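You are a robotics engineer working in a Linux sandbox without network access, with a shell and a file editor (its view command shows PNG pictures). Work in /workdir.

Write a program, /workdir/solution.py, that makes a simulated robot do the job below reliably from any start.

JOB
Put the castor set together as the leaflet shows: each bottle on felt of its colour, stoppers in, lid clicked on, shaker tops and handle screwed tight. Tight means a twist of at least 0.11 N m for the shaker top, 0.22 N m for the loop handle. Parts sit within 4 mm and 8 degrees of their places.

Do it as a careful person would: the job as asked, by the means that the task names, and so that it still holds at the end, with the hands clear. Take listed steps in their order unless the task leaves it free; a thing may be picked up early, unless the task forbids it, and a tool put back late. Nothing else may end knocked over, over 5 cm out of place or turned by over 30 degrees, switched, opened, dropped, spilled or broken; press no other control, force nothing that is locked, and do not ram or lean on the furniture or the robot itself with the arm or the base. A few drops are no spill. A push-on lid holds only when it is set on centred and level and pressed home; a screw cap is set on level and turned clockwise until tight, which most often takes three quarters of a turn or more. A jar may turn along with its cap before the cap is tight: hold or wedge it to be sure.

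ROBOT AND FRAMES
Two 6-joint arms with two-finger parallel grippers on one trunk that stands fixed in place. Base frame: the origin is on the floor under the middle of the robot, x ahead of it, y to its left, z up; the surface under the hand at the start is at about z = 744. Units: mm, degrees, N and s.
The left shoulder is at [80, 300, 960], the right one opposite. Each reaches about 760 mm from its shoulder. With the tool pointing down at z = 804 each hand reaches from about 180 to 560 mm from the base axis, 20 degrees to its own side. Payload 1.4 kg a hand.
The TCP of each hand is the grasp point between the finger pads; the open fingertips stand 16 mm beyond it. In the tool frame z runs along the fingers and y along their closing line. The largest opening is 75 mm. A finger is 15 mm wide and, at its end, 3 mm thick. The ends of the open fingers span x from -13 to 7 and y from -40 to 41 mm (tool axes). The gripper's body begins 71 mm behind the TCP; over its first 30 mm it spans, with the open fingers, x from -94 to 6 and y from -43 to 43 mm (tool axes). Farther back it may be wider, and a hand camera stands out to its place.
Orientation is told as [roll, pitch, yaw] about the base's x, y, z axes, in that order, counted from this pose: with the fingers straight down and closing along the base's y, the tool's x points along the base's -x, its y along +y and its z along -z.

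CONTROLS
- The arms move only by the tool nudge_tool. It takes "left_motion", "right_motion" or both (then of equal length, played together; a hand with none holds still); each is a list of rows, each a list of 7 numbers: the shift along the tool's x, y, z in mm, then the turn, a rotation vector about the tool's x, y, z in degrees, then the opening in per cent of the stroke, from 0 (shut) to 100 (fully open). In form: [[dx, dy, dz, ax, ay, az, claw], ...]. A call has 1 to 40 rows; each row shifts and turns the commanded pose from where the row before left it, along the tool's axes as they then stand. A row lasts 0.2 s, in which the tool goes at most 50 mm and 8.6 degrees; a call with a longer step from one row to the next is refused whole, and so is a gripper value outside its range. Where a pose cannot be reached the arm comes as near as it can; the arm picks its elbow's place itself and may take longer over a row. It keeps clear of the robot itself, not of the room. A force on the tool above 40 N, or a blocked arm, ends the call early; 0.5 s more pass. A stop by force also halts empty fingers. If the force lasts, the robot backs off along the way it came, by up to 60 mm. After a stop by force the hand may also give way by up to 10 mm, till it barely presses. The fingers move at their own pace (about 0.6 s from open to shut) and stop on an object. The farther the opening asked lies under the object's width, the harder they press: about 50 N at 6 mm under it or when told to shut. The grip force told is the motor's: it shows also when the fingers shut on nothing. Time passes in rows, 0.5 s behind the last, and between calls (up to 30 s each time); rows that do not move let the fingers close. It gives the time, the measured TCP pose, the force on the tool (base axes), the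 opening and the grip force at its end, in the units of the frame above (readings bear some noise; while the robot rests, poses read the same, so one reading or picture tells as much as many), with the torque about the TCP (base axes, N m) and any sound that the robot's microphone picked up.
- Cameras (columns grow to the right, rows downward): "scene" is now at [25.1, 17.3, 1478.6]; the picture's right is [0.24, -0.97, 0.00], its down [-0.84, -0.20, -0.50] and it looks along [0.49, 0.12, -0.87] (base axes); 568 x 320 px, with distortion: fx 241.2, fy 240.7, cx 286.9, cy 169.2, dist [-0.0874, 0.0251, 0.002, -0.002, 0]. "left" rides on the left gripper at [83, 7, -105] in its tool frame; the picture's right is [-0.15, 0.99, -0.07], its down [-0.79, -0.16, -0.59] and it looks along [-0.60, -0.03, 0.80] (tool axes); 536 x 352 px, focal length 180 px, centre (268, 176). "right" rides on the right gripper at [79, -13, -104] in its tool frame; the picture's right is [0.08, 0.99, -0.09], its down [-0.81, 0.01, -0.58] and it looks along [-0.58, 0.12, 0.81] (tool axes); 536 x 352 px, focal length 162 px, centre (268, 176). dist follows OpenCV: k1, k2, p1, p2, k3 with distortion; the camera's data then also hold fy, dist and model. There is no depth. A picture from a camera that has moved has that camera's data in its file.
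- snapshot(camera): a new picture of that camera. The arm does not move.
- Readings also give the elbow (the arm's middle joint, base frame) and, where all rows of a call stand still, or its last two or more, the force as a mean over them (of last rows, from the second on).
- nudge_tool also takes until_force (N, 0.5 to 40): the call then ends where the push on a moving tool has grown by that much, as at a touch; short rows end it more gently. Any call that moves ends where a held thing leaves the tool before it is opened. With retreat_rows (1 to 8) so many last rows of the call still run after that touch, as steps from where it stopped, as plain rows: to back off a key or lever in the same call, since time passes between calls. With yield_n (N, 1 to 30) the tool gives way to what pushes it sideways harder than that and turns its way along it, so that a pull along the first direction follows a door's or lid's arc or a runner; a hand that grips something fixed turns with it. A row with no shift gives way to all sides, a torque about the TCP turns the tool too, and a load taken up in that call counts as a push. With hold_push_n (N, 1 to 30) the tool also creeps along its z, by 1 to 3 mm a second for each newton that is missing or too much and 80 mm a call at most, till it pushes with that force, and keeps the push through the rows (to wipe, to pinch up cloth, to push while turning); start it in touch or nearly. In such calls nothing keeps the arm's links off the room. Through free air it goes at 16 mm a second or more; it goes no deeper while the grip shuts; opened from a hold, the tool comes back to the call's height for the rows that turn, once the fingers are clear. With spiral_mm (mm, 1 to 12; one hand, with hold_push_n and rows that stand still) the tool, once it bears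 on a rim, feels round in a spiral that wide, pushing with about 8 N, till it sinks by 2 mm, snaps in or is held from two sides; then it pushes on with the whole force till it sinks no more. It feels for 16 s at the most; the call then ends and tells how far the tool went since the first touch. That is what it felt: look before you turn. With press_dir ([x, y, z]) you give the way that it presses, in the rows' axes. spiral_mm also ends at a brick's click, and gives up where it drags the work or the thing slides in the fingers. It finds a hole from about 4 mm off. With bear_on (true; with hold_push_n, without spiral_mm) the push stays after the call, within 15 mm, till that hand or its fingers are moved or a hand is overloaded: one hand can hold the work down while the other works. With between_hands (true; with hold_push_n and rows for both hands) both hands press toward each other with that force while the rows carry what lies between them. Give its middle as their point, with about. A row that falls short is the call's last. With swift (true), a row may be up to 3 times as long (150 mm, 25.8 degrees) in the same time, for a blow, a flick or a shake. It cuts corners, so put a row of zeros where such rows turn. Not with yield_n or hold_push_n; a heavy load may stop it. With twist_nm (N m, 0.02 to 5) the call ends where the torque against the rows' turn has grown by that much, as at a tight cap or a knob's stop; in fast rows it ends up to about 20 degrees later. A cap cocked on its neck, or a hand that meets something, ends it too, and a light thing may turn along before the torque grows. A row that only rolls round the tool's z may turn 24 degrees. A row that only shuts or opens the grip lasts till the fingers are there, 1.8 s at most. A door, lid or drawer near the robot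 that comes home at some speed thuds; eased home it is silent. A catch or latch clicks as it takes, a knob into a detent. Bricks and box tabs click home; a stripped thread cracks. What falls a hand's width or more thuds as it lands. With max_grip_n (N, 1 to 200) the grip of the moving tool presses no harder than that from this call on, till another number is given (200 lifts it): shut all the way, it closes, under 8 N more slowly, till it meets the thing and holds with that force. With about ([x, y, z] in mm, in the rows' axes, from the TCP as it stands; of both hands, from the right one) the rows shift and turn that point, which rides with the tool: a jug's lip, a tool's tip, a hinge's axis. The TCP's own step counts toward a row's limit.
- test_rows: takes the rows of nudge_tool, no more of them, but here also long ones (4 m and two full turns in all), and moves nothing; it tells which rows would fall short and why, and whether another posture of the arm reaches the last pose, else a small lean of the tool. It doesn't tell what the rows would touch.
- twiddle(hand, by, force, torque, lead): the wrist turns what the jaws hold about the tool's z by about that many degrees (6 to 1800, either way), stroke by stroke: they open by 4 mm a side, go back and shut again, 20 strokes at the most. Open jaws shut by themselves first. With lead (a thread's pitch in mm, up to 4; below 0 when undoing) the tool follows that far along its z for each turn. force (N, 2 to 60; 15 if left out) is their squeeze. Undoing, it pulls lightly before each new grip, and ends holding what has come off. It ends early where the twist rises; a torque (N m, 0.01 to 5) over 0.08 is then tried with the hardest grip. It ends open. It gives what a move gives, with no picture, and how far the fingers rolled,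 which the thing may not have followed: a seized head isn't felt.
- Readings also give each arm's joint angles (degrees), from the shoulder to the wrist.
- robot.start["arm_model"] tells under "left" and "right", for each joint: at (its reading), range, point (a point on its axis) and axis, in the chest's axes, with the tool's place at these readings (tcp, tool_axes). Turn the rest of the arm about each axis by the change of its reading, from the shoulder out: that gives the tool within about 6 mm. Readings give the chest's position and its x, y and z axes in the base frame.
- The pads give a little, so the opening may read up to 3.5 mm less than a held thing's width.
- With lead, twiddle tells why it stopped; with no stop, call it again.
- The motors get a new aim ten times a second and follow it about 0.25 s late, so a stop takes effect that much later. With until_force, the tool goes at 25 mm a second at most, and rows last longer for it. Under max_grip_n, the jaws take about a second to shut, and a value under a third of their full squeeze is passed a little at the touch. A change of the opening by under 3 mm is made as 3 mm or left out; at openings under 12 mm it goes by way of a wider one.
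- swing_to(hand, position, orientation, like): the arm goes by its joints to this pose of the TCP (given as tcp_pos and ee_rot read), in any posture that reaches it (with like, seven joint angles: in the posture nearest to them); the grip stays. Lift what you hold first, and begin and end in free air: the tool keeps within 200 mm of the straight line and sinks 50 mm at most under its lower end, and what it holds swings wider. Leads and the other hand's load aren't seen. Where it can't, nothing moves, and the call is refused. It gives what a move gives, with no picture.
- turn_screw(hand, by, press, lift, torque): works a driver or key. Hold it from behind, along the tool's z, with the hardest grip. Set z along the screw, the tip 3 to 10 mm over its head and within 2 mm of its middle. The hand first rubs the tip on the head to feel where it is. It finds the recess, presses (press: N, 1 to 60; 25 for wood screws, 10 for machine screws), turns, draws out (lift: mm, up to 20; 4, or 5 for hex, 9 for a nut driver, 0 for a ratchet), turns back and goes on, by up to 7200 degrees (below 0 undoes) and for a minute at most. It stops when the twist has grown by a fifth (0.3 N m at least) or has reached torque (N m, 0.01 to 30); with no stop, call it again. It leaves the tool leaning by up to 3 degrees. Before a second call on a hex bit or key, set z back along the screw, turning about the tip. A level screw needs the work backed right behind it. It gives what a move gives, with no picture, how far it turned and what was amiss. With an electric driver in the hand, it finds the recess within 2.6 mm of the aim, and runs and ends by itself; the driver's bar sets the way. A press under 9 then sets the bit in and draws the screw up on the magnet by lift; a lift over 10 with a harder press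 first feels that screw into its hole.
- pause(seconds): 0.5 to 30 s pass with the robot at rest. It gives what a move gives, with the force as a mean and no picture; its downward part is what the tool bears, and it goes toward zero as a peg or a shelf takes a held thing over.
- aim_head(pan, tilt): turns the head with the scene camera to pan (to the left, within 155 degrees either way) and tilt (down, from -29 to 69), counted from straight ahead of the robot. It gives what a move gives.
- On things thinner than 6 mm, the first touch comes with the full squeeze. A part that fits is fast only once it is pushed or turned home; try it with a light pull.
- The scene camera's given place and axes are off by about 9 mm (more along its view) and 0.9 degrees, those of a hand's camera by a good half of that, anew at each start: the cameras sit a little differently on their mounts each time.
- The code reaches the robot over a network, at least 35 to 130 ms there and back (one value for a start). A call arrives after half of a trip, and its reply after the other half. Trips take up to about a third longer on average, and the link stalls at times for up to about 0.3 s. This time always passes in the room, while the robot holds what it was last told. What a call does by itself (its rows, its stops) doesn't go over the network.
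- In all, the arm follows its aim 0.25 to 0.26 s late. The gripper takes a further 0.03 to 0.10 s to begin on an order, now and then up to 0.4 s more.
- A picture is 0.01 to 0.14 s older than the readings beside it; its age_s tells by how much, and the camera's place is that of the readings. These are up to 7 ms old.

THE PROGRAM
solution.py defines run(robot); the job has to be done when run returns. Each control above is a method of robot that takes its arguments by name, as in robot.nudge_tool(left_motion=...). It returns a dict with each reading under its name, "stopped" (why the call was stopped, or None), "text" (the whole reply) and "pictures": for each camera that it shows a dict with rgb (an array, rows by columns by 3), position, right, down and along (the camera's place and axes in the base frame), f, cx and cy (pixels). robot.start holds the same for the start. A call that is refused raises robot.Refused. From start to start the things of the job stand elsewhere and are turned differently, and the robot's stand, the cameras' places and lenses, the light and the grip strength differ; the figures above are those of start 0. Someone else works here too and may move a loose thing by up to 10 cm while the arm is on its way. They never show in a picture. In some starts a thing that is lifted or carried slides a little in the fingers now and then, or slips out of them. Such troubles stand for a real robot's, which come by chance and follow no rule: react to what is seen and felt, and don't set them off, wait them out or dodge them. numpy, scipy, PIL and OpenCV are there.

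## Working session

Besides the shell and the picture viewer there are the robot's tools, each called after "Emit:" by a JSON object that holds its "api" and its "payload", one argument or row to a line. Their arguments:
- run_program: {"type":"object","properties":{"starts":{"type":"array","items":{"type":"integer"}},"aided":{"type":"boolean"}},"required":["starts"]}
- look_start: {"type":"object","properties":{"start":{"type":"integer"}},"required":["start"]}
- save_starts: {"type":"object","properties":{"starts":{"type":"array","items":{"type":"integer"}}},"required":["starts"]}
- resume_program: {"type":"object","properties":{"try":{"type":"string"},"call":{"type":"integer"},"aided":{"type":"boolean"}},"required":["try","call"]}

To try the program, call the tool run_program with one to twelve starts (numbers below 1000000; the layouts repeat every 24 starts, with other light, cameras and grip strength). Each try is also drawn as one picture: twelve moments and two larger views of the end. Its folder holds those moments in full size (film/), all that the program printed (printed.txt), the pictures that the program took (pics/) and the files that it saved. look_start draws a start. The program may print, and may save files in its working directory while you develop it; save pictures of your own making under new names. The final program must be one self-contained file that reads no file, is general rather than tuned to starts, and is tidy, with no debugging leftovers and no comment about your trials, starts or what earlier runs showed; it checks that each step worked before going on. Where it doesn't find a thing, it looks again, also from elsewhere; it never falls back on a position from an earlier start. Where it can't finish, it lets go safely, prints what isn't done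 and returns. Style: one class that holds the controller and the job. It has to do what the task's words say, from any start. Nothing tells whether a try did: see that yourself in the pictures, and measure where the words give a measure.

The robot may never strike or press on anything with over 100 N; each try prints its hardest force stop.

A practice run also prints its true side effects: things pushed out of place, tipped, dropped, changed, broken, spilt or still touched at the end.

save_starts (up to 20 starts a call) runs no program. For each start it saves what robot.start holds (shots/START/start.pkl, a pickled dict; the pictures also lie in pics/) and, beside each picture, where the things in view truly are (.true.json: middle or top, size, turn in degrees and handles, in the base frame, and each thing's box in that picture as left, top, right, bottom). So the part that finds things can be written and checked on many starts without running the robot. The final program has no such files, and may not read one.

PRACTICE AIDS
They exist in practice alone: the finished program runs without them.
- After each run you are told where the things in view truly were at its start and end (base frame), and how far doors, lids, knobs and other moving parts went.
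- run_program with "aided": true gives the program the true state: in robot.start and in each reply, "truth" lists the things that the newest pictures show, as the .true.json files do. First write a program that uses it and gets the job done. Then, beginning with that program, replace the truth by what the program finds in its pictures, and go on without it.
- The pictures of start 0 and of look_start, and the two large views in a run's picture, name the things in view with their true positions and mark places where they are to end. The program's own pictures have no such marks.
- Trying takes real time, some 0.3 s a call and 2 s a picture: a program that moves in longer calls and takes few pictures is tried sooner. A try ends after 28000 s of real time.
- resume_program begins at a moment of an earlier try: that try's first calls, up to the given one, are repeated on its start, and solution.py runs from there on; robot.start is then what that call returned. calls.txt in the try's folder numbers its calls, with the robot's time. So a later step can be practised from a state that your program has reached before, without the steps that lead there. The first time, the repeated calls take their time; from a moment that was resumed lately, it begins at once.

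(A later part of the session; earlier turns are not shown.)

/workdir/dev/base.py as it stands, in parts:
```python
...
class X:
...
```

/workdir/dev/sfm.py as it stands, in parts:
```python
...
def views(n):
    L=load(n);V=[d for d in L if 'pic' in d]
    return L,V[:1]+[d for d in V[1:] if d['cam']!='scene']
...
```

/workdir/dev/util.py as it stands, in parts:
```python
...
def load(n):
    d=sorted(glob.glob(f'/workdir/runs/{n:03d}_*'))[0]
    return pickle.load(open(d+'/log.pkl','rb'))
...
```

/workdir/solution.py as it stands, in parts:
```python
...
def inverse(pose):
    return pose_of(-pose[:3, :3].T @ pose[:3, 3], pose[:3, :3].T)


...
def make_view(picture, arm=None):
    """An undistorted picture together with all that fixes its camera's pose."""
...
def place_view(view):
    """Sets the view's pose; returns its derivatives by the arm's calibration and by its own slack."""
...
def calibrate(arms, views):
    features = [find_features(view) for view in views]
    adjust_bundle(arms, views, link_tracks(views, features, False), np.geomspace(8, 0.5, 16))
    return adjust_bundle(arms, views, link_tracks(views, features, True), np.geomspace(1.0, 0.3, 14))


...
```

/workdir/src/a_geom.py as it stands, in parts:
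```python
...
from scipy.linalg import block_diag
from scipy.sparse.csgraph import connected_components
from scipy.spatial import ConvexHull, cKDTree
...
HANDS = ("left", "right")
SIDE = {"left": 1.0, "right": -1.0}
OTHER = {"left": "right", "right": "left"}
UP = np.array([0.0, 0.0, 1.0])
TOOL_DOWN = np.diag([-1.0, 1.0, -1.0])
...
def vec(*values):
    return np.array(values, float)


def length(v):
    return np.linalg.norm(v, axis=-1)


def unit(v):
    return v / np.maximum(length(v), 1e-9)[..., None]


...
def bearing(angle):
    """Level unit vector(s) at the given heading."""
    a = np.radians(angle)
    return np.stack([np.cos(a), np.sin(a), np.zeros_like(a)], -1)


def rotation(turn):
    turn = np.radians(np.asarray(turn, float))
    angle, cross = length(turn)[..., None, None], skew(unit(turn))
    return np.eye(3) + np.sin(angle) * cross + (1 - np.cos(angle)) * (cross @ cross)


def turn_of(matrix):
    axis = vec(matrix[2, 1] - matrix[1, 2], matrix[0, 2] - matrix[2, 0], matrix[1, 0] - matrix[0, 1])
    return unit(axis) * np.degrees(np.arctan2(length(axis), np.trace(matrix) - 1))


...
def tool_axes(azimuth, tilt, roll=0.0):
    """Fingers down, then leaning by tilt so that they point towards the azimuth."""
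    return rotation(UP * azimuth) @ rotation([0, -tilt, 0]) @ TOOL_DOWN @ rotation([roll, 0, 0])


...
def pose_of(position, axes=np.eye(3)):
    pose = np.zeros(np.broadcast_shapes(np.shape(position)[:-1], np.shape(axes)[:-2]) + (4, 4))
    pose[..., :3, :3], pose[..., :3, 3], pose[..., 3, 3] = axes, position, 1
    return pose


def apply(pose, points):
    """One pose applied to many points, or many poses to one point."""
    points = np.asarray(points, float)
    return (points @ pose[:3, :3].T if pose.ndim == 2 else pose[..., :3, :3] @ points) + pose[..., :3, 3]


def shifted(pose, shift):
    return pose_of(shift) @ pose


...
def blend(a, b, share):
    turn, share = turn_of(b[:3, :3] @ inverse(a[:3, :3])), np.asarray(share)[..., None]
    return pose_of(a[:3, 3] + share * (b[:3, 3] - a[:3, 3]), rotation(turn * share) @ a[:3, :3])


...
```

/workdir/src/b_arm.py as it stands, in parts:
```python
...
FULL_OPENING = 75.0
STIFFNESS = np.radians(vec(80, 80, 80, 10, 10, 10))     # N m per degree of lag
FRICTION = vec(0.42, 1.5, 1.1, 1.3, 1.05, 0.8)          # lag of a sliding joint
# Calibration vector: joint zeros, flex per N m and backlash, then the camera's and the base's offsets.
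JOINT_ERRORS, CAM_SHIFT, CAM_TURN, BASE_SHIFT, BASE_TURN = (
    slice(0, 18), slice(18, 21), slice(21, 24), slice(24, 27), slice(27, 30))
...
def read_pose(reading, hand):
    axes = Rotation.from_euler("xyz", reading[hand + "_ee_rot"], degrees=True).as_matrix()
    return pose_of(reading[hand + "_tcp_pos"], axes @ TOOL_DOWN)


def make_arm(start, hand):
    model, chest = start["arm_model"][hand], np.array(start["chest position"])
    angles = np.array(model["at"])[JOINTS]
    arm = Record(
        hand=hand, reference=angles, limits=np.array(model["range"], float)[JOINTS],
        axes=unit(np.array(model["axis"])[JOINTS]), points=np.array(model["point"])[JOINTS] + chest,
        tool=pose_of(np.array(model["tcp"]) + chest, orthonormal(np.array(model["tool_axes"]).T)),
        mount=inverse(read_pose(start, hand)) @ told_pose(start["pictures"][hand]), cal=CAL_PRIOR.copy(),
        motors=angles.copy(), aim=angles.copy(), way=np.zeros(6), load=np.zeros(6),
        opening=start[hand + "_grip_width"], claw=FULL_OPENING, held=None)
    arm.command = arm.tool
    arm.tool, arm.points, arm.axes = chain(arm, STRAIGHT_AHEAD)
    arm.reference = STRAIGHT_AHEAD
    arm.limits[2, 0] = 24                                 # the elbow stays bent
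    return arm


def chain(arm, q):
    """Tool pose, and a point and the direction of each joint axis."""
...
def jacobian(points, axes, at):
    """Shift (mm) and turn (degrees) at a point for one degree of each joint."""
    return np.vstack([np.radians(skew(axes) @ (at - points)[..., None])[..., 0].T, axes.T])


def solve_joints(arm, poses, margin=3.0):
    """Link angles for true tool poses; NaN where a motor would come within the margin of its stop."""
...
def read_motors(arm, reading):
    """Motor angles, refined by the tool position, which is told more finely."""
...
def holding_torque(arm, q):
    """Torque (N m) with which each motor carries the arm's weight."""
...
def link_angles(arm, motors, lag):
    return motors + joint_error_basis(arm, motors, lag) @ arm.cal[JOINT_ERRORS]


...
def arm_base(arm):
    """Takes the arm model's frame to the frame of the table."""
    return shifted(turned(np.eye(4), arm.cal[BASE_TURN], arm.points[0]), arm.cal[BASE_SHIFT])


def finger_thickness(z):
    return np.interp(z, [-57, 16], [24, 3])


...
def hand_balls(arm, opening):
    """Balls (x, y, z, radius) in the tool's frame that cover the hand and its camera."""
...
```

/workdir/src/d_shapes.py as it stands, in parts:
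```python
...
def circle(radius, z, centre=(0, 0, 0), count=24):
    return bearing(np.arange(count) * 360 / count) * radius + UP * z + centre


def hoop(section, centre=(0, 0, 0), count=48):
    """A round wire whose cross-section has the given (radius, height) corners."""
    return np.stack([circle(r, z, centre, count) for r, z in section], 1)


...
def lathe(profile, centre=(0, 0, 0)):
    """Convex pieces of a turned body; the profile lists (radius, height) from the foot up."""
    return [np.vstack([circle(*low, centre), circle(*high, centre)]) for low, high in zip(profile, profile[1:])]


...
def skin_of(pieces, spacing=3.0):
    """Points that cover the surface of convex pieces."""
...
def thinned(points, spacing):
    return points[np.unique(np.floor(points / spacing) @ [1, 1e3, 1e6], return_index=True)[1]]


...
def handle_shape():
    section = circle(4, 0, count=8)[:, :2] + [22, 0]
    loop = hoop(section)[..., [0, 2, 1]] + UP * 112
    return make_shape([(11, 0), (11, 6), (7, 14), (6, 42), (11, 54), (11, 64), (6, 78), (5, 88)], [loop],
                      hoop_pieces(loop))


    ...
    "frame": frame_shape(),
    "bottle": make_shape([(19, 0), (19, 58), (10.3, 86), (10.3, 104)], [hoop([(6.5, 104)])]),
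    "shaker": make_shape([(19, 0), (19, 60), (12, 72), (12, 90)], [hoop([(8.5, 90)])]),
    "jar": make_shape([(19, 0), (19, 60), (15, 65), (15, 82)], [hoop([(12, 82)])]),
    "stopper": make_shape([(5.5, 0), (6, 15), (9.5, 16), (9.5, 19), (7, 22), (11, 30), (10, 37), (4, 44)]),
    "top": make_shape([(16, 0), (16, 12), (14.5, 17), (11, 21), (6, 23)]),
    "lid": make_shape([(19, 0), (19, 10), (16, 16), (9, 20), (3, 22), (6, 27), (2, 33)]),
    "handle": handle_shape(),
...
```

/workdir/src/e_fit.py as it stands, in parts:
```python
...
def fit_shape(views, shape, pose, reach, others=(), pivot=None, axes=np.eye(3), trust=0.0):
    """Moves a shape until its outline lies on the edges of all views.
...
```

View /workdir/v.png

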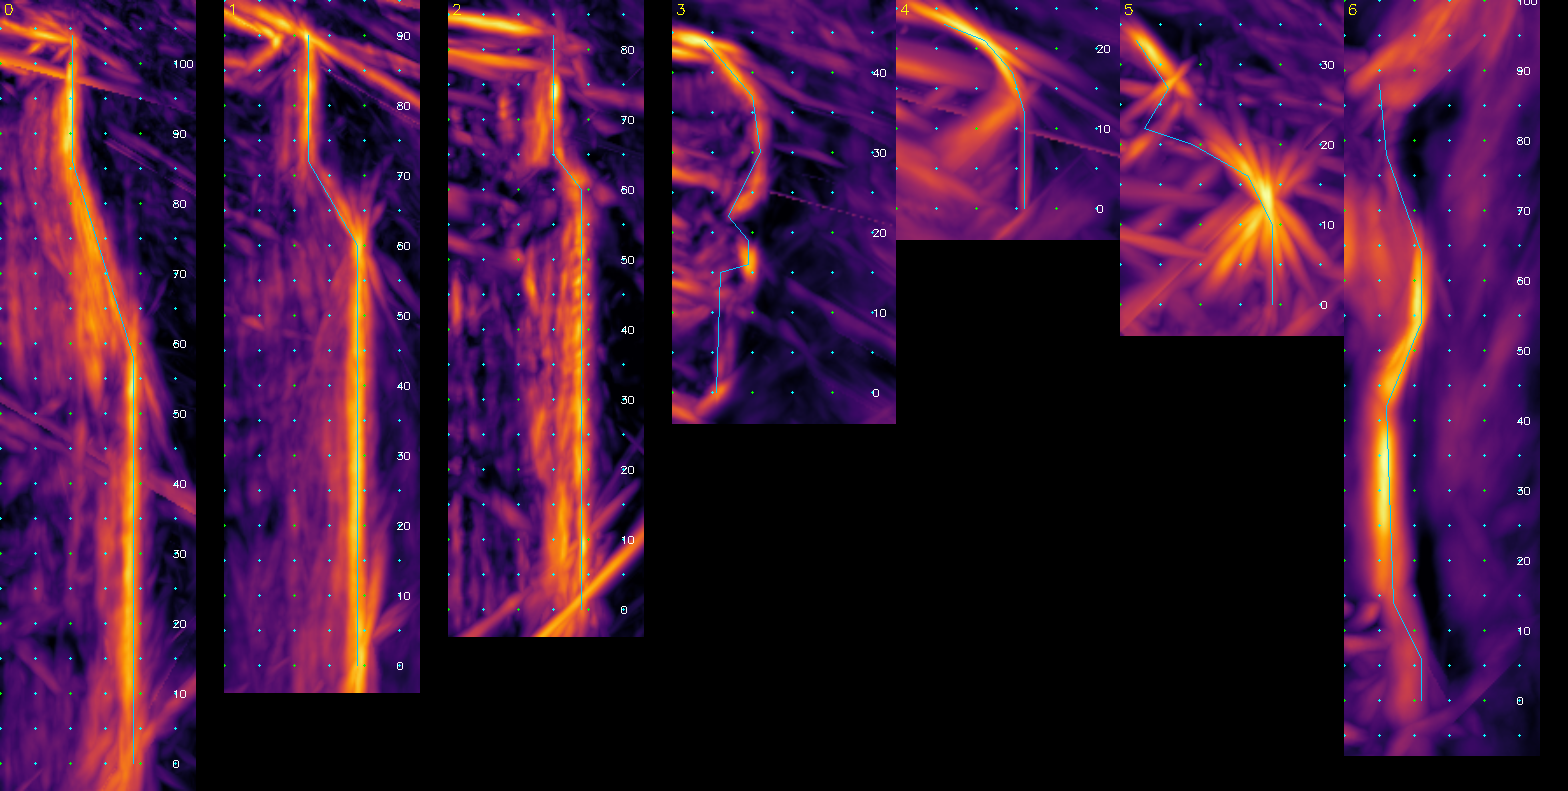

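```bash
cd /workdir && python3 - <<'E'
d=open('src/d_shapes.py').read()
d=d.replace('(10.3, 86), (10.3, 104)','(10, 86), (10, 104)')
d=d.replace('[(5.5, 0), (6, 15), (9.5, 16), (9.5, 19), (7, 22), (11, 30), (10, 37), (4, 44)]','[(6, 0), (6.5, 14), (9.8, 15), (9.8, 18), (7, 21), (11, 26), (10.5, 37), (4.5, 44)]')
d=d.replace('[(16, 0), (16, 12), (14.5, 17), (11, 21), (6, 23)]','[(15.7, 0), (15.5, 13), (14.3, 17), (11, 20.5), (6, 23)]')
d=d.replace('[(19, 0), (19, 10), (16, 16), (9, 20), (3, 22), (6, 27), (2, 33)]','[(19, 0), (18.5, 13.5), (15, 18), (3, 22), (6.5, 27.5), (2.5, 33)], [hoop([(18.3, 13.5)])]')
d=d.replace('circle(4, 0, count=8)[:, :2] + [22, 0]','circle(3.6, 0, count=8)[:, :2] + [21.8, 0]').replace('[(11, 0), (11, 6), (7, 14), (6, 42), (11, 54), (11, 64), (6, 78), (5, 88)]','[(10, 0), (10, 6), (5.8, 16), (5.6, 42), (10.5, 55), (10.5, 63), (5.5, 78), (5, 88)]')
open('src/d_shapes.py','w').write(d)
E
cd dev && export OPENBLAS_NUM_THREADS=1 && cat > a17.py <<'E'
from lib import *
arms,V,T=pickle.load(open('v10b.pkl','rb'))
ims=[]
for h,a in arms.items():
    S=[v.state[h] for v in V if v.arm is a and v.tag not in('hand','claw')]
    lag=np.array([s[1]-s[0] for s in S]);tq=np.array([holding_torque(a,s[0]) for s in S])
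    for j in range(6):
        w=np.sign(lag[:,j]);X=np.c_[w,w*abs(tq[:,j]),tq[:,j]];W=np.ones(len(w))
        for it in range(9): c=np.linalg.solve((X.T*W)@X+1e-3*np.eye(3),(X.T*W)@lag[:,j]);r=lag[:,j]-X@c;W=1/(1+(r/.1)**2)
        print(h,j+1,c.round(3).tolist(),'mad',np.median(abs(r)).round(3),'p90',np.percentile(abs(r),90).round(2),tq[:,j].min().round(1),tq[:,j].max().round(1))
E
python3 a17.py; cat base.py | head -60; cat e3.py e4.py
```

```text
left 1 [0.348, 0.0, 0.0] mad 0.105 p90 0.26 0.0 0.0
left 2 [0.947, 0.057, 0.019] mad 0.296 p90 2.32 -12.7 -1.8
left 3 [1.31, -0.024, 0.043] mad 0.311 p90 1.44 -6.1 -3.9
left 4 [1.193, 0.139, 0.18] mad 0.384 p90 4.52 -1.1 0.2
left 5 [1.066, 0.733, 0.182] mad 0.101 p90 0.94 -0.3 0.3
left 6 [0.914, 0.12, -2.051] mad 0.174 p90 0.33 -0.0 0.0
right 1 [0.535, 0.0, 0.0] mad 0.143 p90 0.39 0.0 0.0
right 2 [0.352, 0.129, 0.034] mad 0.124 p90 0.42 -13.3 -6.5
right 3 [-0.583, 0.267, 0.032] mad 0.178 p90 0.52 -6.0 -4.0
right 4 [1.178, 0.181, 0.12] mad 0.13 p90 0.42 -1.1 0.1
right 5 [0.838, 0.551, 0.303] mad 0.128 p90 0.27 -0.3 0.3
right 6 [0.775, 0.627, 0.733] mad 0.123 p90 0.34 -0.0 0.0
import time, pickle, os
import numpy as np, cv2
from scipy.spatial.transform import Rotation as Rot
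from scipy.optimize import least_squares
DOWN=np.diag([-1.,1.,-1.])
def rv(v): return cv2.Rodrigues(np.radians(np.asarray(v,float)))[0]
def lg(R): return np.degrees(Rot.from_matrix(R).as_rotvec())
def tool_R(az,tilt,roll=0):
    return rv([0,0,az])@rv([0,-tilt,0])@DOWN@rv([0,0,roll])
def eul2R(e): return Rot.from_euler('xyz',e,degrees=True).as_matrix()@DOWN
def R2eul(R): return Rot.from_matrix(R@DOWN).as_euler('xyz',degrees=True)
J=[0,1,3,4,5,6]
class Arm:
    def __init__(s,m,chest=(0,0,960.)):
        s.at=np.array(m['at'])[J]; s.rng=np.array(m['range'])[J]
        s.pt=np.array(m['point'])[J]+chest; s.ax=np.array(m['axis'])[J]; s.ax/=np.linalg.norm(s.ax,axis=1)[:,None]
        s.tcp=np.array(m['tcp'])+chest; s.R=np.array(m['tool_axes']).T
    def fk(s,q,full=False):
        R=np.eye(3);t=np.zeros(3);P=[];A=[]
        for i in range(6):
            P.append(R@s.pt[i]+t);A.append(R@s.ax[i])
            Ri=rv(s.ax[i]*(q[i]-s.at[i]))
            t=t+R@(s.pt[i]-Ri@s.pt[i]);R=R@Ri
        p=R@s.tcp+t
        if full: return p,R@s.R,np.array(P),np.array(A)
        return p,R@s.R
    def ik(s,p,R,q):
        q=np.array(q,float)
        for it in range(60):
            pp,RR,P,A=s.fk(q,True)
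            e=np.r_[p-pp,np.radians(lg(R@RR.T))*200]
            if np.linalg.norm(e)<0.05: return q,True
            Jm=np.c_[np.cross(A,pp-P),A*200].T
            dq=np.degrees(np.linalg.solve(Jm.T@Jm+25*np.eye(6),Jm.T@e))
            q=np.clip(q+dq*min(1,20/np.abs(dq).max()),s.rng[:,0],s.rng[:,1])
        return q,False
class X:
    def __init__(s,robot):
        s.r=robot; s.last=robot.start; s.log=[]
        s.cmd={h:s.pose(h) for h in ('left','right')}
        s.claw={h:s.last[h+'_grip_width']/.75 for h in s.cmd}
        s.rec('start',robot.start)
    def rec(s,tag,r,pic=None):
        s.last=r
        d={k:v for k,v in r.items() if k!='pictures'}; d['tag']=tag; d['cmd']=dict(s.cmd)
        if pic: d['pic']=dict(r['pictures'][pic]); d['cam']=pic
        s.log.append(d)
    def pose(s,h): return np.array(s.last[h+'_tcp_pos']),eul2R(s.last[h+'_ee_rot'])
    def rows(s,h,p,R,step=40,astep=7):
        p0,R0=s.cmd[h]; w=lg(R0.T@R); n=max(1,int(np.ceil(max(np.linalg.norm(p-p0)/step,np.linalg.norm(w)/astep))))
        return [[*map(float,(R0@rv(w*i/n)).T@(p-p0)/n),*map(float,w/n),min(100,s.claw[h])] for i in range(n)]
    def move(s,h,p,R=None,claw=None,step=40,astep=7,pr=True,**k):
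        p=np.array(p,float)
        if R is None: R=s.cmd[h][1]
        if claw is not None: s.claw[h]=claw
        t=time.time()
        r=s.r.nudge_tool(**{h+'_motion':s.rows(h,p,R,step,astep)},**k); s.cmd[h]=(p,R); s.rec('move',r)
        pm,Rm=s.pose(h)
        if pr: print(h,'t',r['time_s'],'rt %.1f'%(time.time()-t),'p',p.round(0),'err',(pm-p).round(1),lg(Rm@R.T).round(1),'F',r[h+'_wrist_force'],r[h+'_wrist_torque'],r[h+'_grip_width'],r['stopped'])
        return r
def run(robot):
    x=Y(robot); rng=np.random.default_rng(0); H=('left','right'); out=[]
    D=np.array([.33,1.5,1.05,1.15,.97,.6])
    def both(paths,still=0):
        k={}
        for h in H:
            rows=[]
            for q in paths[h]:
                p,R=x.A[h].fk(q); p0,R0=x.cmd[h]
                rows.append([*map(float,R0.T@(p-p0)),*map(float,lg(R0.T@R)),100]); x.cmd[h]=(p,R); x.qc[h]=q
            k[h+'_motion']=rows+[[0]*6+[100]]*still
        r=robot.nudge_tool(swift=any(np.linalg.norm(a[:3])>49 or np.linalg.norm(a[3:6])>8.5 for v in k.values() for a in v),**k); x.last=r
        if r['stopped'] or 'reach' in r['text']: print('!!',r['text'])
    for ip,(r,z,tl) in enumerate([(380,950,0),(560,950,25)]):
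        Q={}
        for h,sg in zip(H,(1,-1)):
            Q[h]=x.A[h].ik(np.array([r,300*sg,z],float),tool_R(0,tl),x.qc[h])[0]; x.jmove(h,[Q[h]],2)
        for ty in 'A'*20+'B'*40+'C'*30+'D'*15+'E'*15:
            q0={h:x.q(h) for h in H}; P={}; par={}
            for h in H:
                s=np.sign(Q[h]-q0[h]+rng.normal(size=6)*1.0)
                if ty=='A':
                    e=s*rng.uniform(1,5,6); P[h]=[q0[h]]+[q0[h]+e*t+s*D for t in (.1,.4,.7,.9,1)]; par[h]=e
                if ty=='B':
                    k=s*rng.uniform(.9,2.6,6); P[h]=[q0[h],q0[h]+k*D*[1,.9,1,.9,1,1],q0[h]]; par[h]=k*D*[1,.9,1,.9,1,1]
                    if np.linalg.norm(lg(x.A[h].fk(P[h][1])[1].T@x.A[h].fk(q0[h])[1]))>8.4 or np.linalg.norm(x.A[h].fk(P[h][1])[0]-x.A[h].fk(q0[h])[0])>49: par[h]*=.7; P[h][1]=q0[h]+par[h]
                if ty=='C':
                    e=s*rng.uniform(-.1,.9,6); P[h]=[q0[h]]+[q0[h]+e+s*D]*3+[q0[h]+e]; par[h]=e+s*D
                if ty in 'DE':
                    e=s*rng.uniform(0,1,6); am=np.linspace(1.9,1,11) if ty=='D' else np.linspace(2.3,1,27)
                    P[h]=[q0[h]+e]+[q0[h]+e+(-1)**i*a*D*[1.3,1,-1,.0+1.0,1,1] for i,a in enumerate(am)]+[q0[h]+e]; par[h]=e
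            if ty in 'DE':
                old=robot.nudge_tool
                k={}
                for h in H:
                    rows=[]
                    for q in P[h]:
                        p,R=x.A[h].fk(q); p0,R0=x.cmd[h]
                        rows.append([*map(float,R0.T@(p-p0)),*map(float,lg(R0.T@R)),100]); x.cmd[h]=(p,R); x.qc[h]=q
                    k[h+'_motion']=rows
                t0=x.last['time_s']; x.last=robot.nudge_tool(swift=True,**k)
            else: t0=x.last['time_s']; both(P,2 if ty=='A' else 0)
            for h in H: out.append((ip,ty,h,par[h],x.q(h)-q0[h],x.last['time_s']-t0))
    pickle.dump(out,open('log.pkl','wb'))
def run(robot):
    x=Y(robot); H=('left','right'); out=[]
    D=np.array([.33,1.5,1.05,1.15,.97,.6])
    def both(paths,still=0):
        k={}
        for h in H:
            rows=[]
            for q in paths[h]:
                p,R=x.A[h].fk(q); p0,R0=x.cmd[h]
                rows.append([*map(float,R0.T@(p-p0)),*map(float,lg(R0.T@R)),100]); x.cmd[h]=(p,R); x.qc[h]=q
            k[h+'_motion']=rows+[[0]*6+[100]]*still
        x.last=robot.nudge_tool(**k)
    Q={}
    for h,sg in zip(H,(1,-1)):
        Q[h]=x.A[h].ik(np.array([450,230*sg,920],float),tool_R(-10*sg,15),x.qc[h])[0]; x.jmove(h,[Q[h]],2)
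    for js in ((0,1),(2,3),(4,5)):
        seq={}
        for h,j in zip(H,js):
            up=D[j]*.6+np.arange(20)*.1
            seq[h]=np.r_[-D[j]-1,-1+up,-1+up[-1]-D[j]-up,0]
        for i in range(42):
            both({h:[Q[h]+np.eye(6)[j]*seq[h][i]] for h,j in zip(H,js)},2)
            for h,j in zip(H,js):
                c=robot.snapshot(camera=h)['pictures'][h]
                out.append((j,h,x.qc[h],{k:v for k,v in x.last.items() if k.startswith(h)},dict(c)))
    pickle.dump((robot.start['arm_model'],out),open('log.pkl','wb'))
```

```bash
cd /workdir && cat > src/m_control.py <<'E'
class CastorJob:
    """Controls both arms and does the job.  A step that cannot go on raises RuntimeError."""

    def __init__(self, robot):
        self.robot = robot
        self.arms = {hand: make_arm(robot.start, hand) for hand in HANDS}
        self.reading = robot.start
        self.sounds = ""
        self.random = np.random.default_rng(1)
        self.table, self.scale = 744.0, 1.0
        self.things, self.views = {}, []
        self.scenery = skin_of([box((100, 145), (-450, 450), (860, 905))] + [
            lathe([(55, -20), (55, 90)], arm.points[0])[0] for arm in self.arms.values()], 12)

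    # ------------------------------------------------------------ moving the arms

    def note(self, reading):
        self.reading = reading
        self.sounds += reading["text"]
        for arm in self.arms.values():
            arm.motors, arm.opening = read_motors(arm, reading), reading[arm.hand + "_grip_width"]

    def drive(self, arm, aims, still=0, **options):
        """Gives the motors one aim per row.  Returns False if the robot cut the motion short."""
        rows = []
        for arm.aim in aims:
            start, end = arm.command, chain(arm, arm.aim)[0]
            whole = inverse(start) @ end
            count = int(max(length(whole[:3, 3]) / 49, length(turn_of(whole[:3, :3])) / 8.5)) + 1
            for pose in blend(start, end, np.arange(1, count + 1) / count):
                step, arm.command = inverse(arm.command) @ pose, pose
                rows.append([*step[:3, 3], *turn_of(step[:3, :3])])
        rows = [[*map(float, row), float(100 * arm.claw / FULL_OPENING)] for row in rows + [[0] * 6] * still]
        for first in range(0, len(rows), 40):
            self.note(self.robot.nudge_tool(**{arm.hand + "_motion": rows[first:first + 40]}, **options))
            if self.reading["stopped"] or any(word in self.reading["text"] for word in ("out of reach", "would meet")):
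                self.take_command(arm)
                return False
        return True

    def take_command(self, arm):
        """Makes the commanded pose known again after the robot has changed it."""
        arm.aim, arm.command = arm.motors.copy(), read_pose(self.reading, arm.hand)
        self.note(self.robot.swing_to(hand=arm.hand, position=self.reading[arm.hand + "_tcp_pos"],
                                      orientation=self.reading[arm.hand + "_ee_rot"]))

    def follow(self, arm, path, still=2, force=(0, 0, 0), torque=(0, 0, 0)):
        """Moves through link angles, one set per row, with each motor leading by its friction and its load."""
        aims, reached = [], joints_now(arm)
        way = np.zeros(6)
        for q in path:
            way = np.where(np.abs(q - reached) > 0.04, np.sign(q - reached), way)
            reached = np.where(way * (q - reached) > 0, q, reached)
            load = load_lag(arm, q, force, torque)
            lag = load + np.where(way, way * friction(arm, q), 0.5 * arm.drag)
            aims.append(2 * q - link_angles(arm, q, lag) + lag)
        done = self.drive(arm, aims, still)
        usual = friction(arm, arm.motors)
        drag = arm.aim - arm.motors - load
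        arm.drag = np.clip(drag, -usual, usual)
        return way * drag - usual if done else np.full(6, np.nan), way

    def glide(self, arm, goal, speed=8.0, still=2, **load):
        """Moves the tool along a straight line, at about that many mm per row."""
        now = tool_now(arm)
        far = max(length(goal[:3, 3] - now[:3, 3]), 3 * length(turn_of(goal[:3, :3] @ now[:3, :3].T)))
        path = solve_joints(arm, blend(now, goal, eased(far / speed)), -3)
        if np.isnan(path).any():
            raise RuntimeError("a pose is out of reach")
        return self.follow(arm, path, still, **load)

    def learn_friction(self, arm, excess, way):
        arm.friction += np.where((way != 0) & (np.abs(excess) < 0.8), 0.25 * excess, 0)

    def settle(self, arm, goal, at=None, within=1.0, weights=(1, 1, 0.7, 0.6, 0.6, 0.3), tries=8):
        """Corrects the pose of the tool at a point, each time with the joints that promise the least error."""
        local = np.zeros(3) if at is None else apply(inverse(goal), at)
        for attempt in range(tries + 1):
            now = tool_now(arm)
            error = np.r_[apply(goal, local) - apply(now, local), turn_of(goal[:3, :3] @ now[:3, :3].T)]
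            if length(error * weights) < within or attempt == tries:
                return error
            step = finest_step(tool_jacobian(arm, joints_now(arm), local) * np.c_[list(weights)], error * weights)
            shares = eased(np.abs(step).max() / 1.5)[:, None]
            self.learn_friction(arm, *self.follow(arm, joints_now(arm) + step * shares))

    def set_claw(self, arm, opening, **options):
        arm.claw = float(np.clip(opening, 0, FULL_OPENING))
        self.drive(arm, [], 2, **options)

    # ------------------------------------------------------------ keeping clear

    def obstacles(self, arm, without=()):
        other = self.arms[OTHER[arm.hand]]
        centres, radii = arm_balls(other, joints_now(other)[None], other.opening)
        shell = unit(box(*[(-1, -0.3, 0.3, 1)] * 3))
        clouds = [apply(thing.pose, thing.shape.skin) for thing in self.things.values()
                  if thing.pose is not None and all(thing is not x for x in (arm.held, *without))]
        return cKDTree(np.vstack(clouds + [self.scenery, *(centres[0, :, None] + radii[:, None, None] * shell)[radii > 9]]))

    def clearance(self, arm, path, obstacles, opening, cargo=None):
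        """Room around the arm at each set of link angles; -1000 where these are out of reach."""
        room = np.full(path.shape[:-1], -1000.0)
        valid = ~np.isnan(path[..., 0])
        if valid.any():
            centres, radii = arm_balls(arm, path[valid], opening, cargo)
            gaps = np.minimum(obstacles.query(centres, 1, 0.05, distance_upper_bound=70)[0],
                              centres[..., 2] - self.table + TABLE_LEEWAY)
            room[valid] = (gaps - radii).min(1)
        return room

    def find_route(self, arm, goal):
        """Corner points, as link angles, of the shortest free way to the goal."""
        ends = np.array([joints_now(arm), goal])
        obstacles, cargo = self.obstacles(arm), cargo_of(arm.held, arm.grip)
        nodes = list(ends)
        for q, pose in zip(ends, tool_at(arm, ends)):
            inwards = -bearing(-q[0])
            nodes += list(solve_joints(arm, shifted(pose, [UP * up + inwards * back for up, back in DETOURS])))
            nodes.append(np.r_[q[0], FOLDED[1:]])
        nodes = np.array([q for q in nodes if not np.isnan(q[0])])
        tips = tool_at(arm, ends)[:, :3, 3]
        room = self.clearance(arm, ends, obstacles, arm.claw, cargo)
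        cost = length((nodes[:, None] - nodes) * SWING) + 3
        checked = set()
        while True:
            before, route = dijkstra(cost, indices=0, return_predecessors=True)[1], [1]
            if before[1] < 0:
                raise RuntimeError("no free way for the %s arm" % arm.hand)
            while route[0]:
                route.insert(0, before[route[0]])
            for leg in set(zip(route, route[1:])) - checked:
                path = np.linspace(*nodes[list(leg)], int(cost[leg] / 1.7) + 2)
                gone = length(tool_at(arm, path)[:, None, :3, 3] - tips)
                needed = np.minimum(28, (np.minimum(room, 14) - 2 + 0.3 * np.maximum(gone - 25, 0)).min(1))
                checked.add(leg)
                if (self.clearance(arm, path, obstacles, arm.claw, cargo) < needed).any():
                    cost[leg] = cost[leg[::-1]] = np.inf
                    break
            else:
                return nodes[route]

    def travel(self, arm, goal, still=3):
        """Takes the arm to link angles or a tool pose, around whatever is in the way."""
        corners = self.find_route(arm, goal if goal.ndim == 1 else solve_joints(arm, goal, 0))
        path = [a + (b - a) * eased(length((b - a) * SWING) / 5)[:, None] for a, b in zip(corners, corners[1:])]
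        excess, way = self.follow(arm, np.vstack(path), still)
        if np.isnan(excess[0]):
            raise RuntimeError("the %s arm was stopped on its way" % arm.hand)

    def park(self, arm):
        goal = np.r_[-PARK_BEARING * SIDE[arm.hand], FOLDED[1:]]
        if np.abs(joints_now(arm) - goal).max() > 5:
            self.travel(arm, goal, 0)

    def look(self, arm=None):
        camera = arm.hand if arm else "scene"
        return make_view(self.robot.snapshot(camera=camera)["pictures"][camera], arm)

E
python3 - <<'E'
b=open('src/b_arm.py').read()
b=b.replace('way=np.zeros(6), load=np.zeros(6),','drag=np.zeros(6), friction=FRICTION.copy(),').replace('held=None)','held=None, grip=None, weight=0.0)')
b=b.replace('''FRICTION = vec(0.42, 1.5, 1.1, 1.3, 1.05, 0.8)          # lag of a sliding joint
''','''FRICTION = vec(0.42, 0.6, 0.6, 1.2, 0.95, 0.8)          # lag of a sliding joint ...
FRICTION_PER_NM = vec(0.1, 0.1, 0.1, 0.3, 0.5, 0.5)     # ... and how it grows with the load
SWING = vec(1, 1, 0.9, 0.8, 0.7, 0.6)                   # how much a degree of each joint counts in a way's length
FOLDED = vec(0, -25, 85, 75, 90, 0)
PARK_BEARING = 35
DETOURS = [(40, 0), (90, 0), (150, 0), (40, 25), (90, 50), (150, 60), (200, 90), (120, 150)]   # up and inwards
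TABLE_LEEWAY = 5.0                                      # the table's height is better known than other obstacles
''')
b=b.replace('''def finger_thickness''','''def joints_now(arm):
    return link_angles(arm, arm.motors, arm.aim - arm.motors)


def tool_at(arm, q):
    return arm_base(arm) @ chain(arm, q)[0]


def tool_now(arm):
    return tool_at(arm, joints_now(arm))


def tool_jacobian(arm, q, local=(0, 0, 0)):
    tool, points, axes = chain(arm, q)
    turn = arm_base(arm)[:3, :3]
    return block_diag(turn, turn) @ jacobian(points, axes, apply(tool, local))


def friction(arm, q):
    return arm.friction + FRICTION_PER_NM * np.abs(holding_torque(arm, q))


def load_lag(arm, q, force=(0, 0, 0), torque=(0, 0, 0)):
    """The lag with which the motors carry the held weight and exert a force and torque at the tool."""
    wrench = np.r_[np.degrees(force + UP * arm.weight) / 1000, torque]
    return tool_jacobian(arm, q).T @ wrench / STIFFNESS


def eased(rows):
    """Shares of a way that start and end gently."""
    t = np.linspace(0, 1, int(rows) + 3)[1:]
    return t - 0.12 * np.sin(2 * np.pi * t)


def finest_step(jac, error):
    """The joint step that leaves the least error, given that each joint moved lands a little off."""
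    best, least = None, np.inf
    for used in list(itertools.product((0, 1), repeat=6))[1:]:
        part = jac * used
        step = np.linalg.solve(part.T @ part + 0.02 * np.eye(6), part.T @ error)
        expected = ((error - part @ step) ** 2).sum() + 0.12 ** 2 * (part ** 2).sum()
        if expected < least:
            best, least = step, expected
    return best


def finger_thickness''')
b=b.rstrip()+'''


def arm_balls(arm, path, opening, cargo=None):
    """Centres (for each set of link angles) and radii of the balls that cover forearm, hand and cargo."""
    tool, points, _ = chain(arm, path)
    balls = np.vstack([hand_balls(arm, opening)] + ([] if cargo is None else [cargo]))
    centres = balls[:, :3] @ np.swapaxes(tool[:, :3, :3], 1, 2) + tool[:, None, :3, 3]
    links = np.array([[0, 0, 1], [0, 1, 0], [0.3, 0.7, 0], [0.6, 0.4, 0], [1, 0, 0]]) @ points[:, 2:5]
    return apply(arm_base(arm), np.concatenate([centres, links], 1)), np.r_[balls[:, 3], np.full(5, 52)]


def cargo_of(thing, grip):
    if thing is None:
        return None
    points = apply(grip, thinned(thing.shape.skin, max(thing.shape.height, 2 * thing.shape.radius) / 9))
    return np.c_[points, np.full(len(points), 2)]


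'''
open('src/b_arm.py','w').write(b)
g=open('src/a_geom.py').read().replace('import connected_components','import connected_components, dijkstra')
g=g.replace('return rotation(UP * azimuth) @ rotation([0, -tilt, 0]) @ TOOL_DOWN @ rotation([roll, 0, 0])','return (rotation(np.multiply.outer(azimuth, UP)) @ rotation(np.multiply.outer(tilt, [0, -1, 0]))\n            @ TOOL_DOWN @ rotation([roll, 0, 0]))')
open('src/a_geom.py','w').write(g)
E
cat > dev/harness.py <<'E'


import pickle,time,os,glob,traceback,sys
np.set_printoptions(suppress=True,linewidth=200,precision=1)
NAMES={'castor stand':'stand','bottle frame':'frame','red vinegar bottle':'red','yellow oil bottle':'yellow','green pepper shaker':'green','white salt shaker':'white','blue mustard jar':'blue','glass stopper':'stopper','shaker top':'top','mustard lid':'lid','loop handle':'handle','stopper holder':'holder'}
class Tap:
    def __init__(s,robot,n=0): s.r=robot;s.n=n;s.start=robot.start;s.Refused=robot.Refused;s.truth=[];s.keep(robot.start)
    def keep(s,r):
        t=r.get('truth')
        if t: s.truth=t['things'] if isinstance(t,dict) else t
    def __getattr__(s,k):
        def f(**kw):
            s.n+=1;r=getattr(s.r,k)(**kw);s.keep(r)
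            extra=[l for l in r['text'].split('\n') if l and not l.startswith(('time_s','left_','right_','chest','head'))]
            if k=='nudge_tool' and (r['stopped'] or len(extra)>1 or any(w in r['text'] for w in('reach','sound','heard','click','thud'))): print('   !!',s.n,r['stopped'],' | '.join(extra)[:400])
            return r
        return f
def save(job,name):
    r,job.robot=job.robot,None;rd=job.reading;job.reading={k:v for k,v in rd.items() if k!='pictures'}
    for v in job.views: v.edges={}
    pickle.dump((r.n,job.__dict__),open(name+'.pkl','wb'));job.robot=r;print('CHECKPOINT',name,'call',r.n,'t',rd['time_s'])
def restore(cls,robot,run,name):
    n,d=pickle.load(open(glob.glob(f'/workdir/runs/{run:03d}_*')[0]+f'/{name}.pkl','rb'))
    job=cls.__new__(cls);job.__dict__=d;job.robot=Tap(robot,n);return job
E
cat > dev/e6.py <<'E'
def run(robot):
    s=CastorJob(Tap(robot));rng=s.random;T=list(s.robot.truth);t0=time.time()
    for a in s.arms.values(): s.park(a);print(tool_now(a)[:3,3])
    s.views.append(s.look());T=list(s.robot.truth)
    for h,a in s.arms.items():
        sg=SIDE[h];Q=[]
        while len(Q)<22:
            q=solve_joints(a,pose_of([rng.uniform(330,520),sg*rng.uniform(-50,350),rng.uniform(910,1000)],tool_axes(-sg*25+rng.uniform(-65,65),rng.uniform(-20,35),rng.uniform(-25,25))),6)
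            if not np.isnan(q[0]): Q.append(q)
        while Q:
            q=Q.pop(int(np.argmin(length((np.array(Q)-a.motors)*SWING))));s.travel(a,q);s.views.append(s.look(a))
        s.park(a)
    print(time.time()-t0)
    s.W,n=calibrate(list(s.arms.values()),s.views); print(n)
    s.T=T;st=[t for t in T if t['name']=='castor stand'][0];s.scale=st['size'][0]/180;s.table=st['foot_top_z'][0]
    KIND=dict(red='bottle',yellow='bottle',green='shaker',white='shaker',blue='jar')
    A=[];B=[]
    for t in T:
        n=NAMES.get(t['name']);k=KIND.get(n,n)
        if k not in SHAPES or k=='handle': continue
        o=vec(*t['centre'][:2],s.table);vs=[v for v in s.views[1:] if length(v.pose[:3,3]-o)<420]
        f=fit_shape(vs,SHAPES[k],pose_of(o,rotation(UP*(t['yaw']+54))*s.scale),[9,9,9,0,0,4*(k in('stand','frame'))]);print(n,len(vs),f.step,round(f.score,2))
        if n in s.things: n+='2'
        s.things[n]=Record(name=n,kind=k,shape=SHAPES[k],pose=f.pose)
        if k!='frame' and len(vs)>5: A.append(f.pose[:3,3]);B.append(o)
    A=np.array(A);B=np.array(B);r=Rotation.align_vectors(B-B.mean(0),A-A.mean(0))[0];print(r.as_rotvec(degrees=True),(r.apply(A-A.mean(0))+B.mean(0)-B).std(0))
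    G=pose_of(B.mean(0)-r.apply(A.mean(0)),r.as_matrix())
    for a in s.arms.values():
        N=G@arm_base(a);a.cal[BASE_TURN]=turn_of(N[:3,:3]);a.cal[BASE_SHIFT]=apply(N,a.points[0])-a.points[0];print(a.cal)
    for t in s.things.values(): t.pose[:3,3]=apply(G,t.pose[:3,3])
    for v in s.views: place_view(v)
    save(s,'cal')
    a=s.arms['right'];log=[];s.set_claw(a,0)
    for p,az,tl in (((470,-330,0),0,10),((400,-380,0),60,25)):
        P=pose_of(vec(*p)+UP*(s.table+50),tool_axes(az,tl));s.travel(a,P)
        for i in range(6):
            Gl=shifted(P,rng.uniform(-10,10,3));s.learn_friction(a,*s.glide(a,Gl));e0=s.settle(a,Gl,tries=0);n0=s.robot.n;e=s.settle(a,Gl,within=.7,tries=12);print('settle',e0,e,s.robot.n-n0,a.friction.round(2).tolist())
        for z in (25,20,17,14,11,8):
            ex,w=s.glide(a,shifted(P,UP*(z-50)),3);print(z,tool_now(a)[:3,3]-P[:3,3]+UP*50,ex,w,s.reading['right_wrist_force'])
        q=joints_now(a);P0=tool_now(a)
        for F,tq in [((0,0,-f),(0,0,0)) for f in (3,6,10,15,20,25,30,20)]+[((5,0,-20),(0,0,0)),((-5,0,-20),(0,0,0)),((0,5,-20),(0,0,0)),((0,-5,-20),(0,0,0)),((0,0,-10),(0,0,0)),((0,0,-2),(0,0,0))]:
            a.drag*=0;s.follow(a,[q],4,F,tq);r=s.reading;T_,pp,ax=chain(a,a.motors);tau=jacobian(pp,ax,T_[:3,3]).T@np.r_[np.degrees(r['right_wrist_force'])/1000,r['right_wrist_torque']]
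            N=tool_now(a);print(F,r['right_wrist_force'],r['right_wrist_torque'],'d',N[:3,3]-P0[:3,3],turn_of(N[:3,:3]@P0[:3,:3].T),'lag',(a.aim-a.motors).round(2).tolist(),'tau',tau.round(2).tolist())
        s.glide(a,P)
    print(s.reading['text'])
E
cat > mk.sh <<'E'
#!/bin/bash
cd /workdir; if [ -z "$1" ]; then cat src/[a-z]_*.py > solution.py; else cat src/[a-y]_*.py dev/harness.py dev/$1.py > solution.py; fi; python3 -m py_compile solution.py && wc -l solution.py
E
chmod +x mk.sh; ./mk.sh e6; cd dev; OPENBLAS_NUM_THREADS=1 python3 -c "
from lib import *
st=pickle.load(open('/workdir/shots/0/start.pkl','rb'))
j=CastorJob(Record(start=st));a=j.arms['left'];q=np.r_[-35,FOLDED[1:]];print(tool_at(a,q),chain(a,q)[1]);t=time.time();print(j.find_route(a,q),time.time()-t,len(hand_balls(a,75)))"
```

```text
974 solution.py
[[  -0.58   -0.57    0.58  248.14]
 [  -0.41    0.82    0.41  431.66]
 [  -0.71   -0.     -0.71 1172.79]
 [   0.      0.      0.      1.  ]] [[  60.2   300.1   919.2 ]
 [  76.63  311.52  960.1 ]
 [ -14.77  247.58 1199.36]
 [ 134.44  352.13 1373.79]
 [ 200.23  398.14 1349.38]
 [ 197.8   396.41 1296.51]]
[[ -1.35   7.28  96.1   76.92  90.06  -2.79]
 [-35.   -25.    85.    75.    90.     0.  ]] 0.006166934967041016 99
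```

Emit:
{"api": "run_program", "payload": {
  "starts": [0],
  "aided": true
}}

```text
start 0: the program ran to its end; ended at 744 s after 274 calls; force stops 0; side effects: none; picture: runs/011_start0/film.png
truly, at the start (base frame, mm): castor stand middle [485.0, 175.0, 788.0], turned 105.0 degrees; bottle frame middle [377.0, -186.0, 759.0], turned 10.0 degrees; red vinegar bottle middle [384.0, 407.0, 800.0], turned 62.0 degrees; yellow oil bottle middle [278.0, 338.0, 800.0], turned -9.0 degrees; green pepper shaker middle [431.0, 451.0, 792.0], turned 131.0 degrees; white salt shaker middle [252.0, 416.0, 792.0], turned 66.0 degrees; blue mustard jar middle [616.0, 405.0, 788.0], turned -3.0 degrees; glass stopper middle [642.0, -122.0, 767.0], turned 47.0 degrees; glass stopper middle [503.0, -217.0, 767.0], turned -47.0 degrees; shaker top middle [411.0, -61.0, 756.0], turned 122.0 degrees; shaker top middle [324.0, -51.0, 756.0], turned -51.0 degrees; mustard lid middle [336.0, 132.0, 761.0], turned -24.0 degrees; loop handle middle [619.0, -1.0, 755.0], turned -53.0 degrees; stopper holder middle [605.0, -198.0, 759.0], turned -52.0 degrees
truly, at the end (base frame, mm): castor stand middle [485.0, 175.0, 788.0], turned 105.0 degrees; bottle frame middle [364.0, -188.0, 759.0], turned 70.0 degrees; red vinegar bottle middle [384.0, 407.0, 800.0], turned 62.0 degrees; yellow oil bottle middle [278.0, 338.0, 800.0], turned -9.0 degrees; green pepper shaker middle [431.0, 451.0, 792.0], turned 131.0 degrees; white salt shaker middle [252.0, 416.0, 792.0], turned 66.0 degrees; blue mustard jar middle [616.0, 405.0, 788.0], turned -3.0 degrees; glass stopper middle [642.0, -122.0, 767.0], turned 47.0 degrees; glass stopper middle [503.0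, -217.0, 767.0], turned -47.0 degrees; shaker top middle [411.0, -61.0, 756.0], turned 122.0 degrees; shaker top middle [324.0, -51.0, 756.0], turned -51.0 degrees; mustard lid middle [336.0, 132.0, 761.0], turned -24.0 degrees; loop handle middle [619.0, -1.0, 755.0], turned -53.0 degrees; stopper holder middle [605.0, -198.0, 759.0], turned -52.0 degrees
lag [-0.5, 6.54, 3.49, 0.28, -6.27, -0.78] tau [0.94, -8.25, -4.11, 0.22, 0.77, 0.07]
(0, 0, -25) [-0.7, 0.3, 28.6] [0.08, -0.23, -0.11] d [-1.2 -0.5 -0.9] [-0.4  0.2 -0.1] lag [-0.51, 7.37, 3.44, 0.67, -7.65, -0.75] tau [0.02, -9.36, -4.75, 0.17, 1.27, 0.06]
(0, 0, -30) [1.3, 1.4, 27.2] [-0.04, -0.31, -0.06] d [-0.2 -0.3  1. ] [-0.3 -0.1 -0.1] lag [-0.49, 6.11, 4.14, 1.08, -8.91, -0.72] tau [0.36, -9.45, -5.6, -0.47, 1.24, 0.15]
(0, 0, -20) [-1.3, 1.5, 26.8] [0.02, -0.24, -0.09] d [1.9 0.5 2.4] [-0.1 -0.4 -0. ] lag [-0.5, 6.51, 2.96, 0.34, -6.29, -0.75] tau [0.49, -8.83, -4.49, 0.13, 1.03, 0.06]
(5, 0, -20) [-3.7, 3.2, 26.1] [-0.01, -0.08, -0.11] d [-0.4  0.2  0.5] [-0.2  0.1  0.2] lag [-0.7, 5.66, 2.12, -6.28, -5.07, 0.57] tau [1.18, -8.12, -3.51, 0.67, 0.61, -0.05]
(-5, 0, -20) [3.1, 0.7, 27.0] [0.05, -0.36, 0.05] d [-1.4 -0.9 -0.6] [-0.4  0.4  0.3] lag [-0.29, 6.89, 4.93, 6.96, -7.48, 0.01] tau [0.15, -9.67, -6.13, -0.8, 1.36, 0.13]
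(0, 5, -20) [2.0, -4.7, 18.9] [-0.07, -0.09, 0.05] d [-0.1 -0.3  0.4] [-0.1 -0.   0.1] lag [0.87, 3.41, 2.32, -1.26, -10.78, 1.55] tau [-1.69, -6.42, -3.65, -0.15, 1.81, -0.1]
(0, -5, -20) [-3.3, 4.0, 24.0] [0.15, -0.26, 0.02] d [2.5 1.  2.7] [-0.2  0.   0.1] lag [-1.39, 6.46, 3.04, 2.48, -1.64, 0.3] tau [1.56, -7.7, -3.5, 0.43, 0.32, -0.04]
(0, 0, -10) [2.9, 1.7, 10.0] [0.0, -0.07, -0.01] d [ 0.1  0.1 -0.1] [-0.1  0.2  0. ] lag [-0.44, 0.91, 2.43, -0.61, -3.5, 0.05] tau [0.45, -4.02, -3.17, -0.8, 0.35, 0.15]
(0, 0, -2) [2.3, 1.4, 1.9] [-0.03, -0.03, -0.02] d [-0.   0.  -0.5] [ 0.1  0.  -0.1] lag [0.01, -0.99, 1.07, -0.9, -0.47, -0.06] tau [0.36, -1.17, -1.43, -0.63, 0.01, 0.14]
time_s: 743.7
left_tcp_pos: [248.1, 433.3, 1176.0]
left_ee_rot: [-0.1, -46.1, 35.4]
left_wrist_force: [1.8, -0.7, 4.0]
left_mean force: [2.15, -0.76, 3.02]
left_wrist_torque: [-0.02, 0.09, 0.07]
left_grip_width: 75.0
left_grip_force: 0.0
left_joint angles: [-35.4, -25.4, 0.0, 85.0, 74.3, 89.9, 0.0]
left_elbow: [-16.1, 246.0, 1197.9]
right_tcp_pos: [403.4, -231.2, 791.2]
right_ee_rot: [-4.5, -25.4, -60.2]
right_wrist_force: [-4.0, -3.0, 0.5]
right_mean force: [-3.81, -2.69, 0.74]
right_wrist_torque: [0.06, -0.03, 0.05]
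right_grip_width: 0.0
right_grip_force: 37.0
right_joint angles: [16.9, 30.3, 0.0, 111.1, 37.4, 115.8, 77.9]
right_elbow: [207.1, -255.8, 1188.1]
right joints allow a turn about the tool's z of: [30.0, -210.0]
chest position: [0.2, 0.1, 960.1]
chest axes: [[1.0, 0.0, 0.0], [0.0, 1.0, 0.0], [0.0, 0.0, 1.0]]
head pan, tilt: [13.6, 59.9]
```

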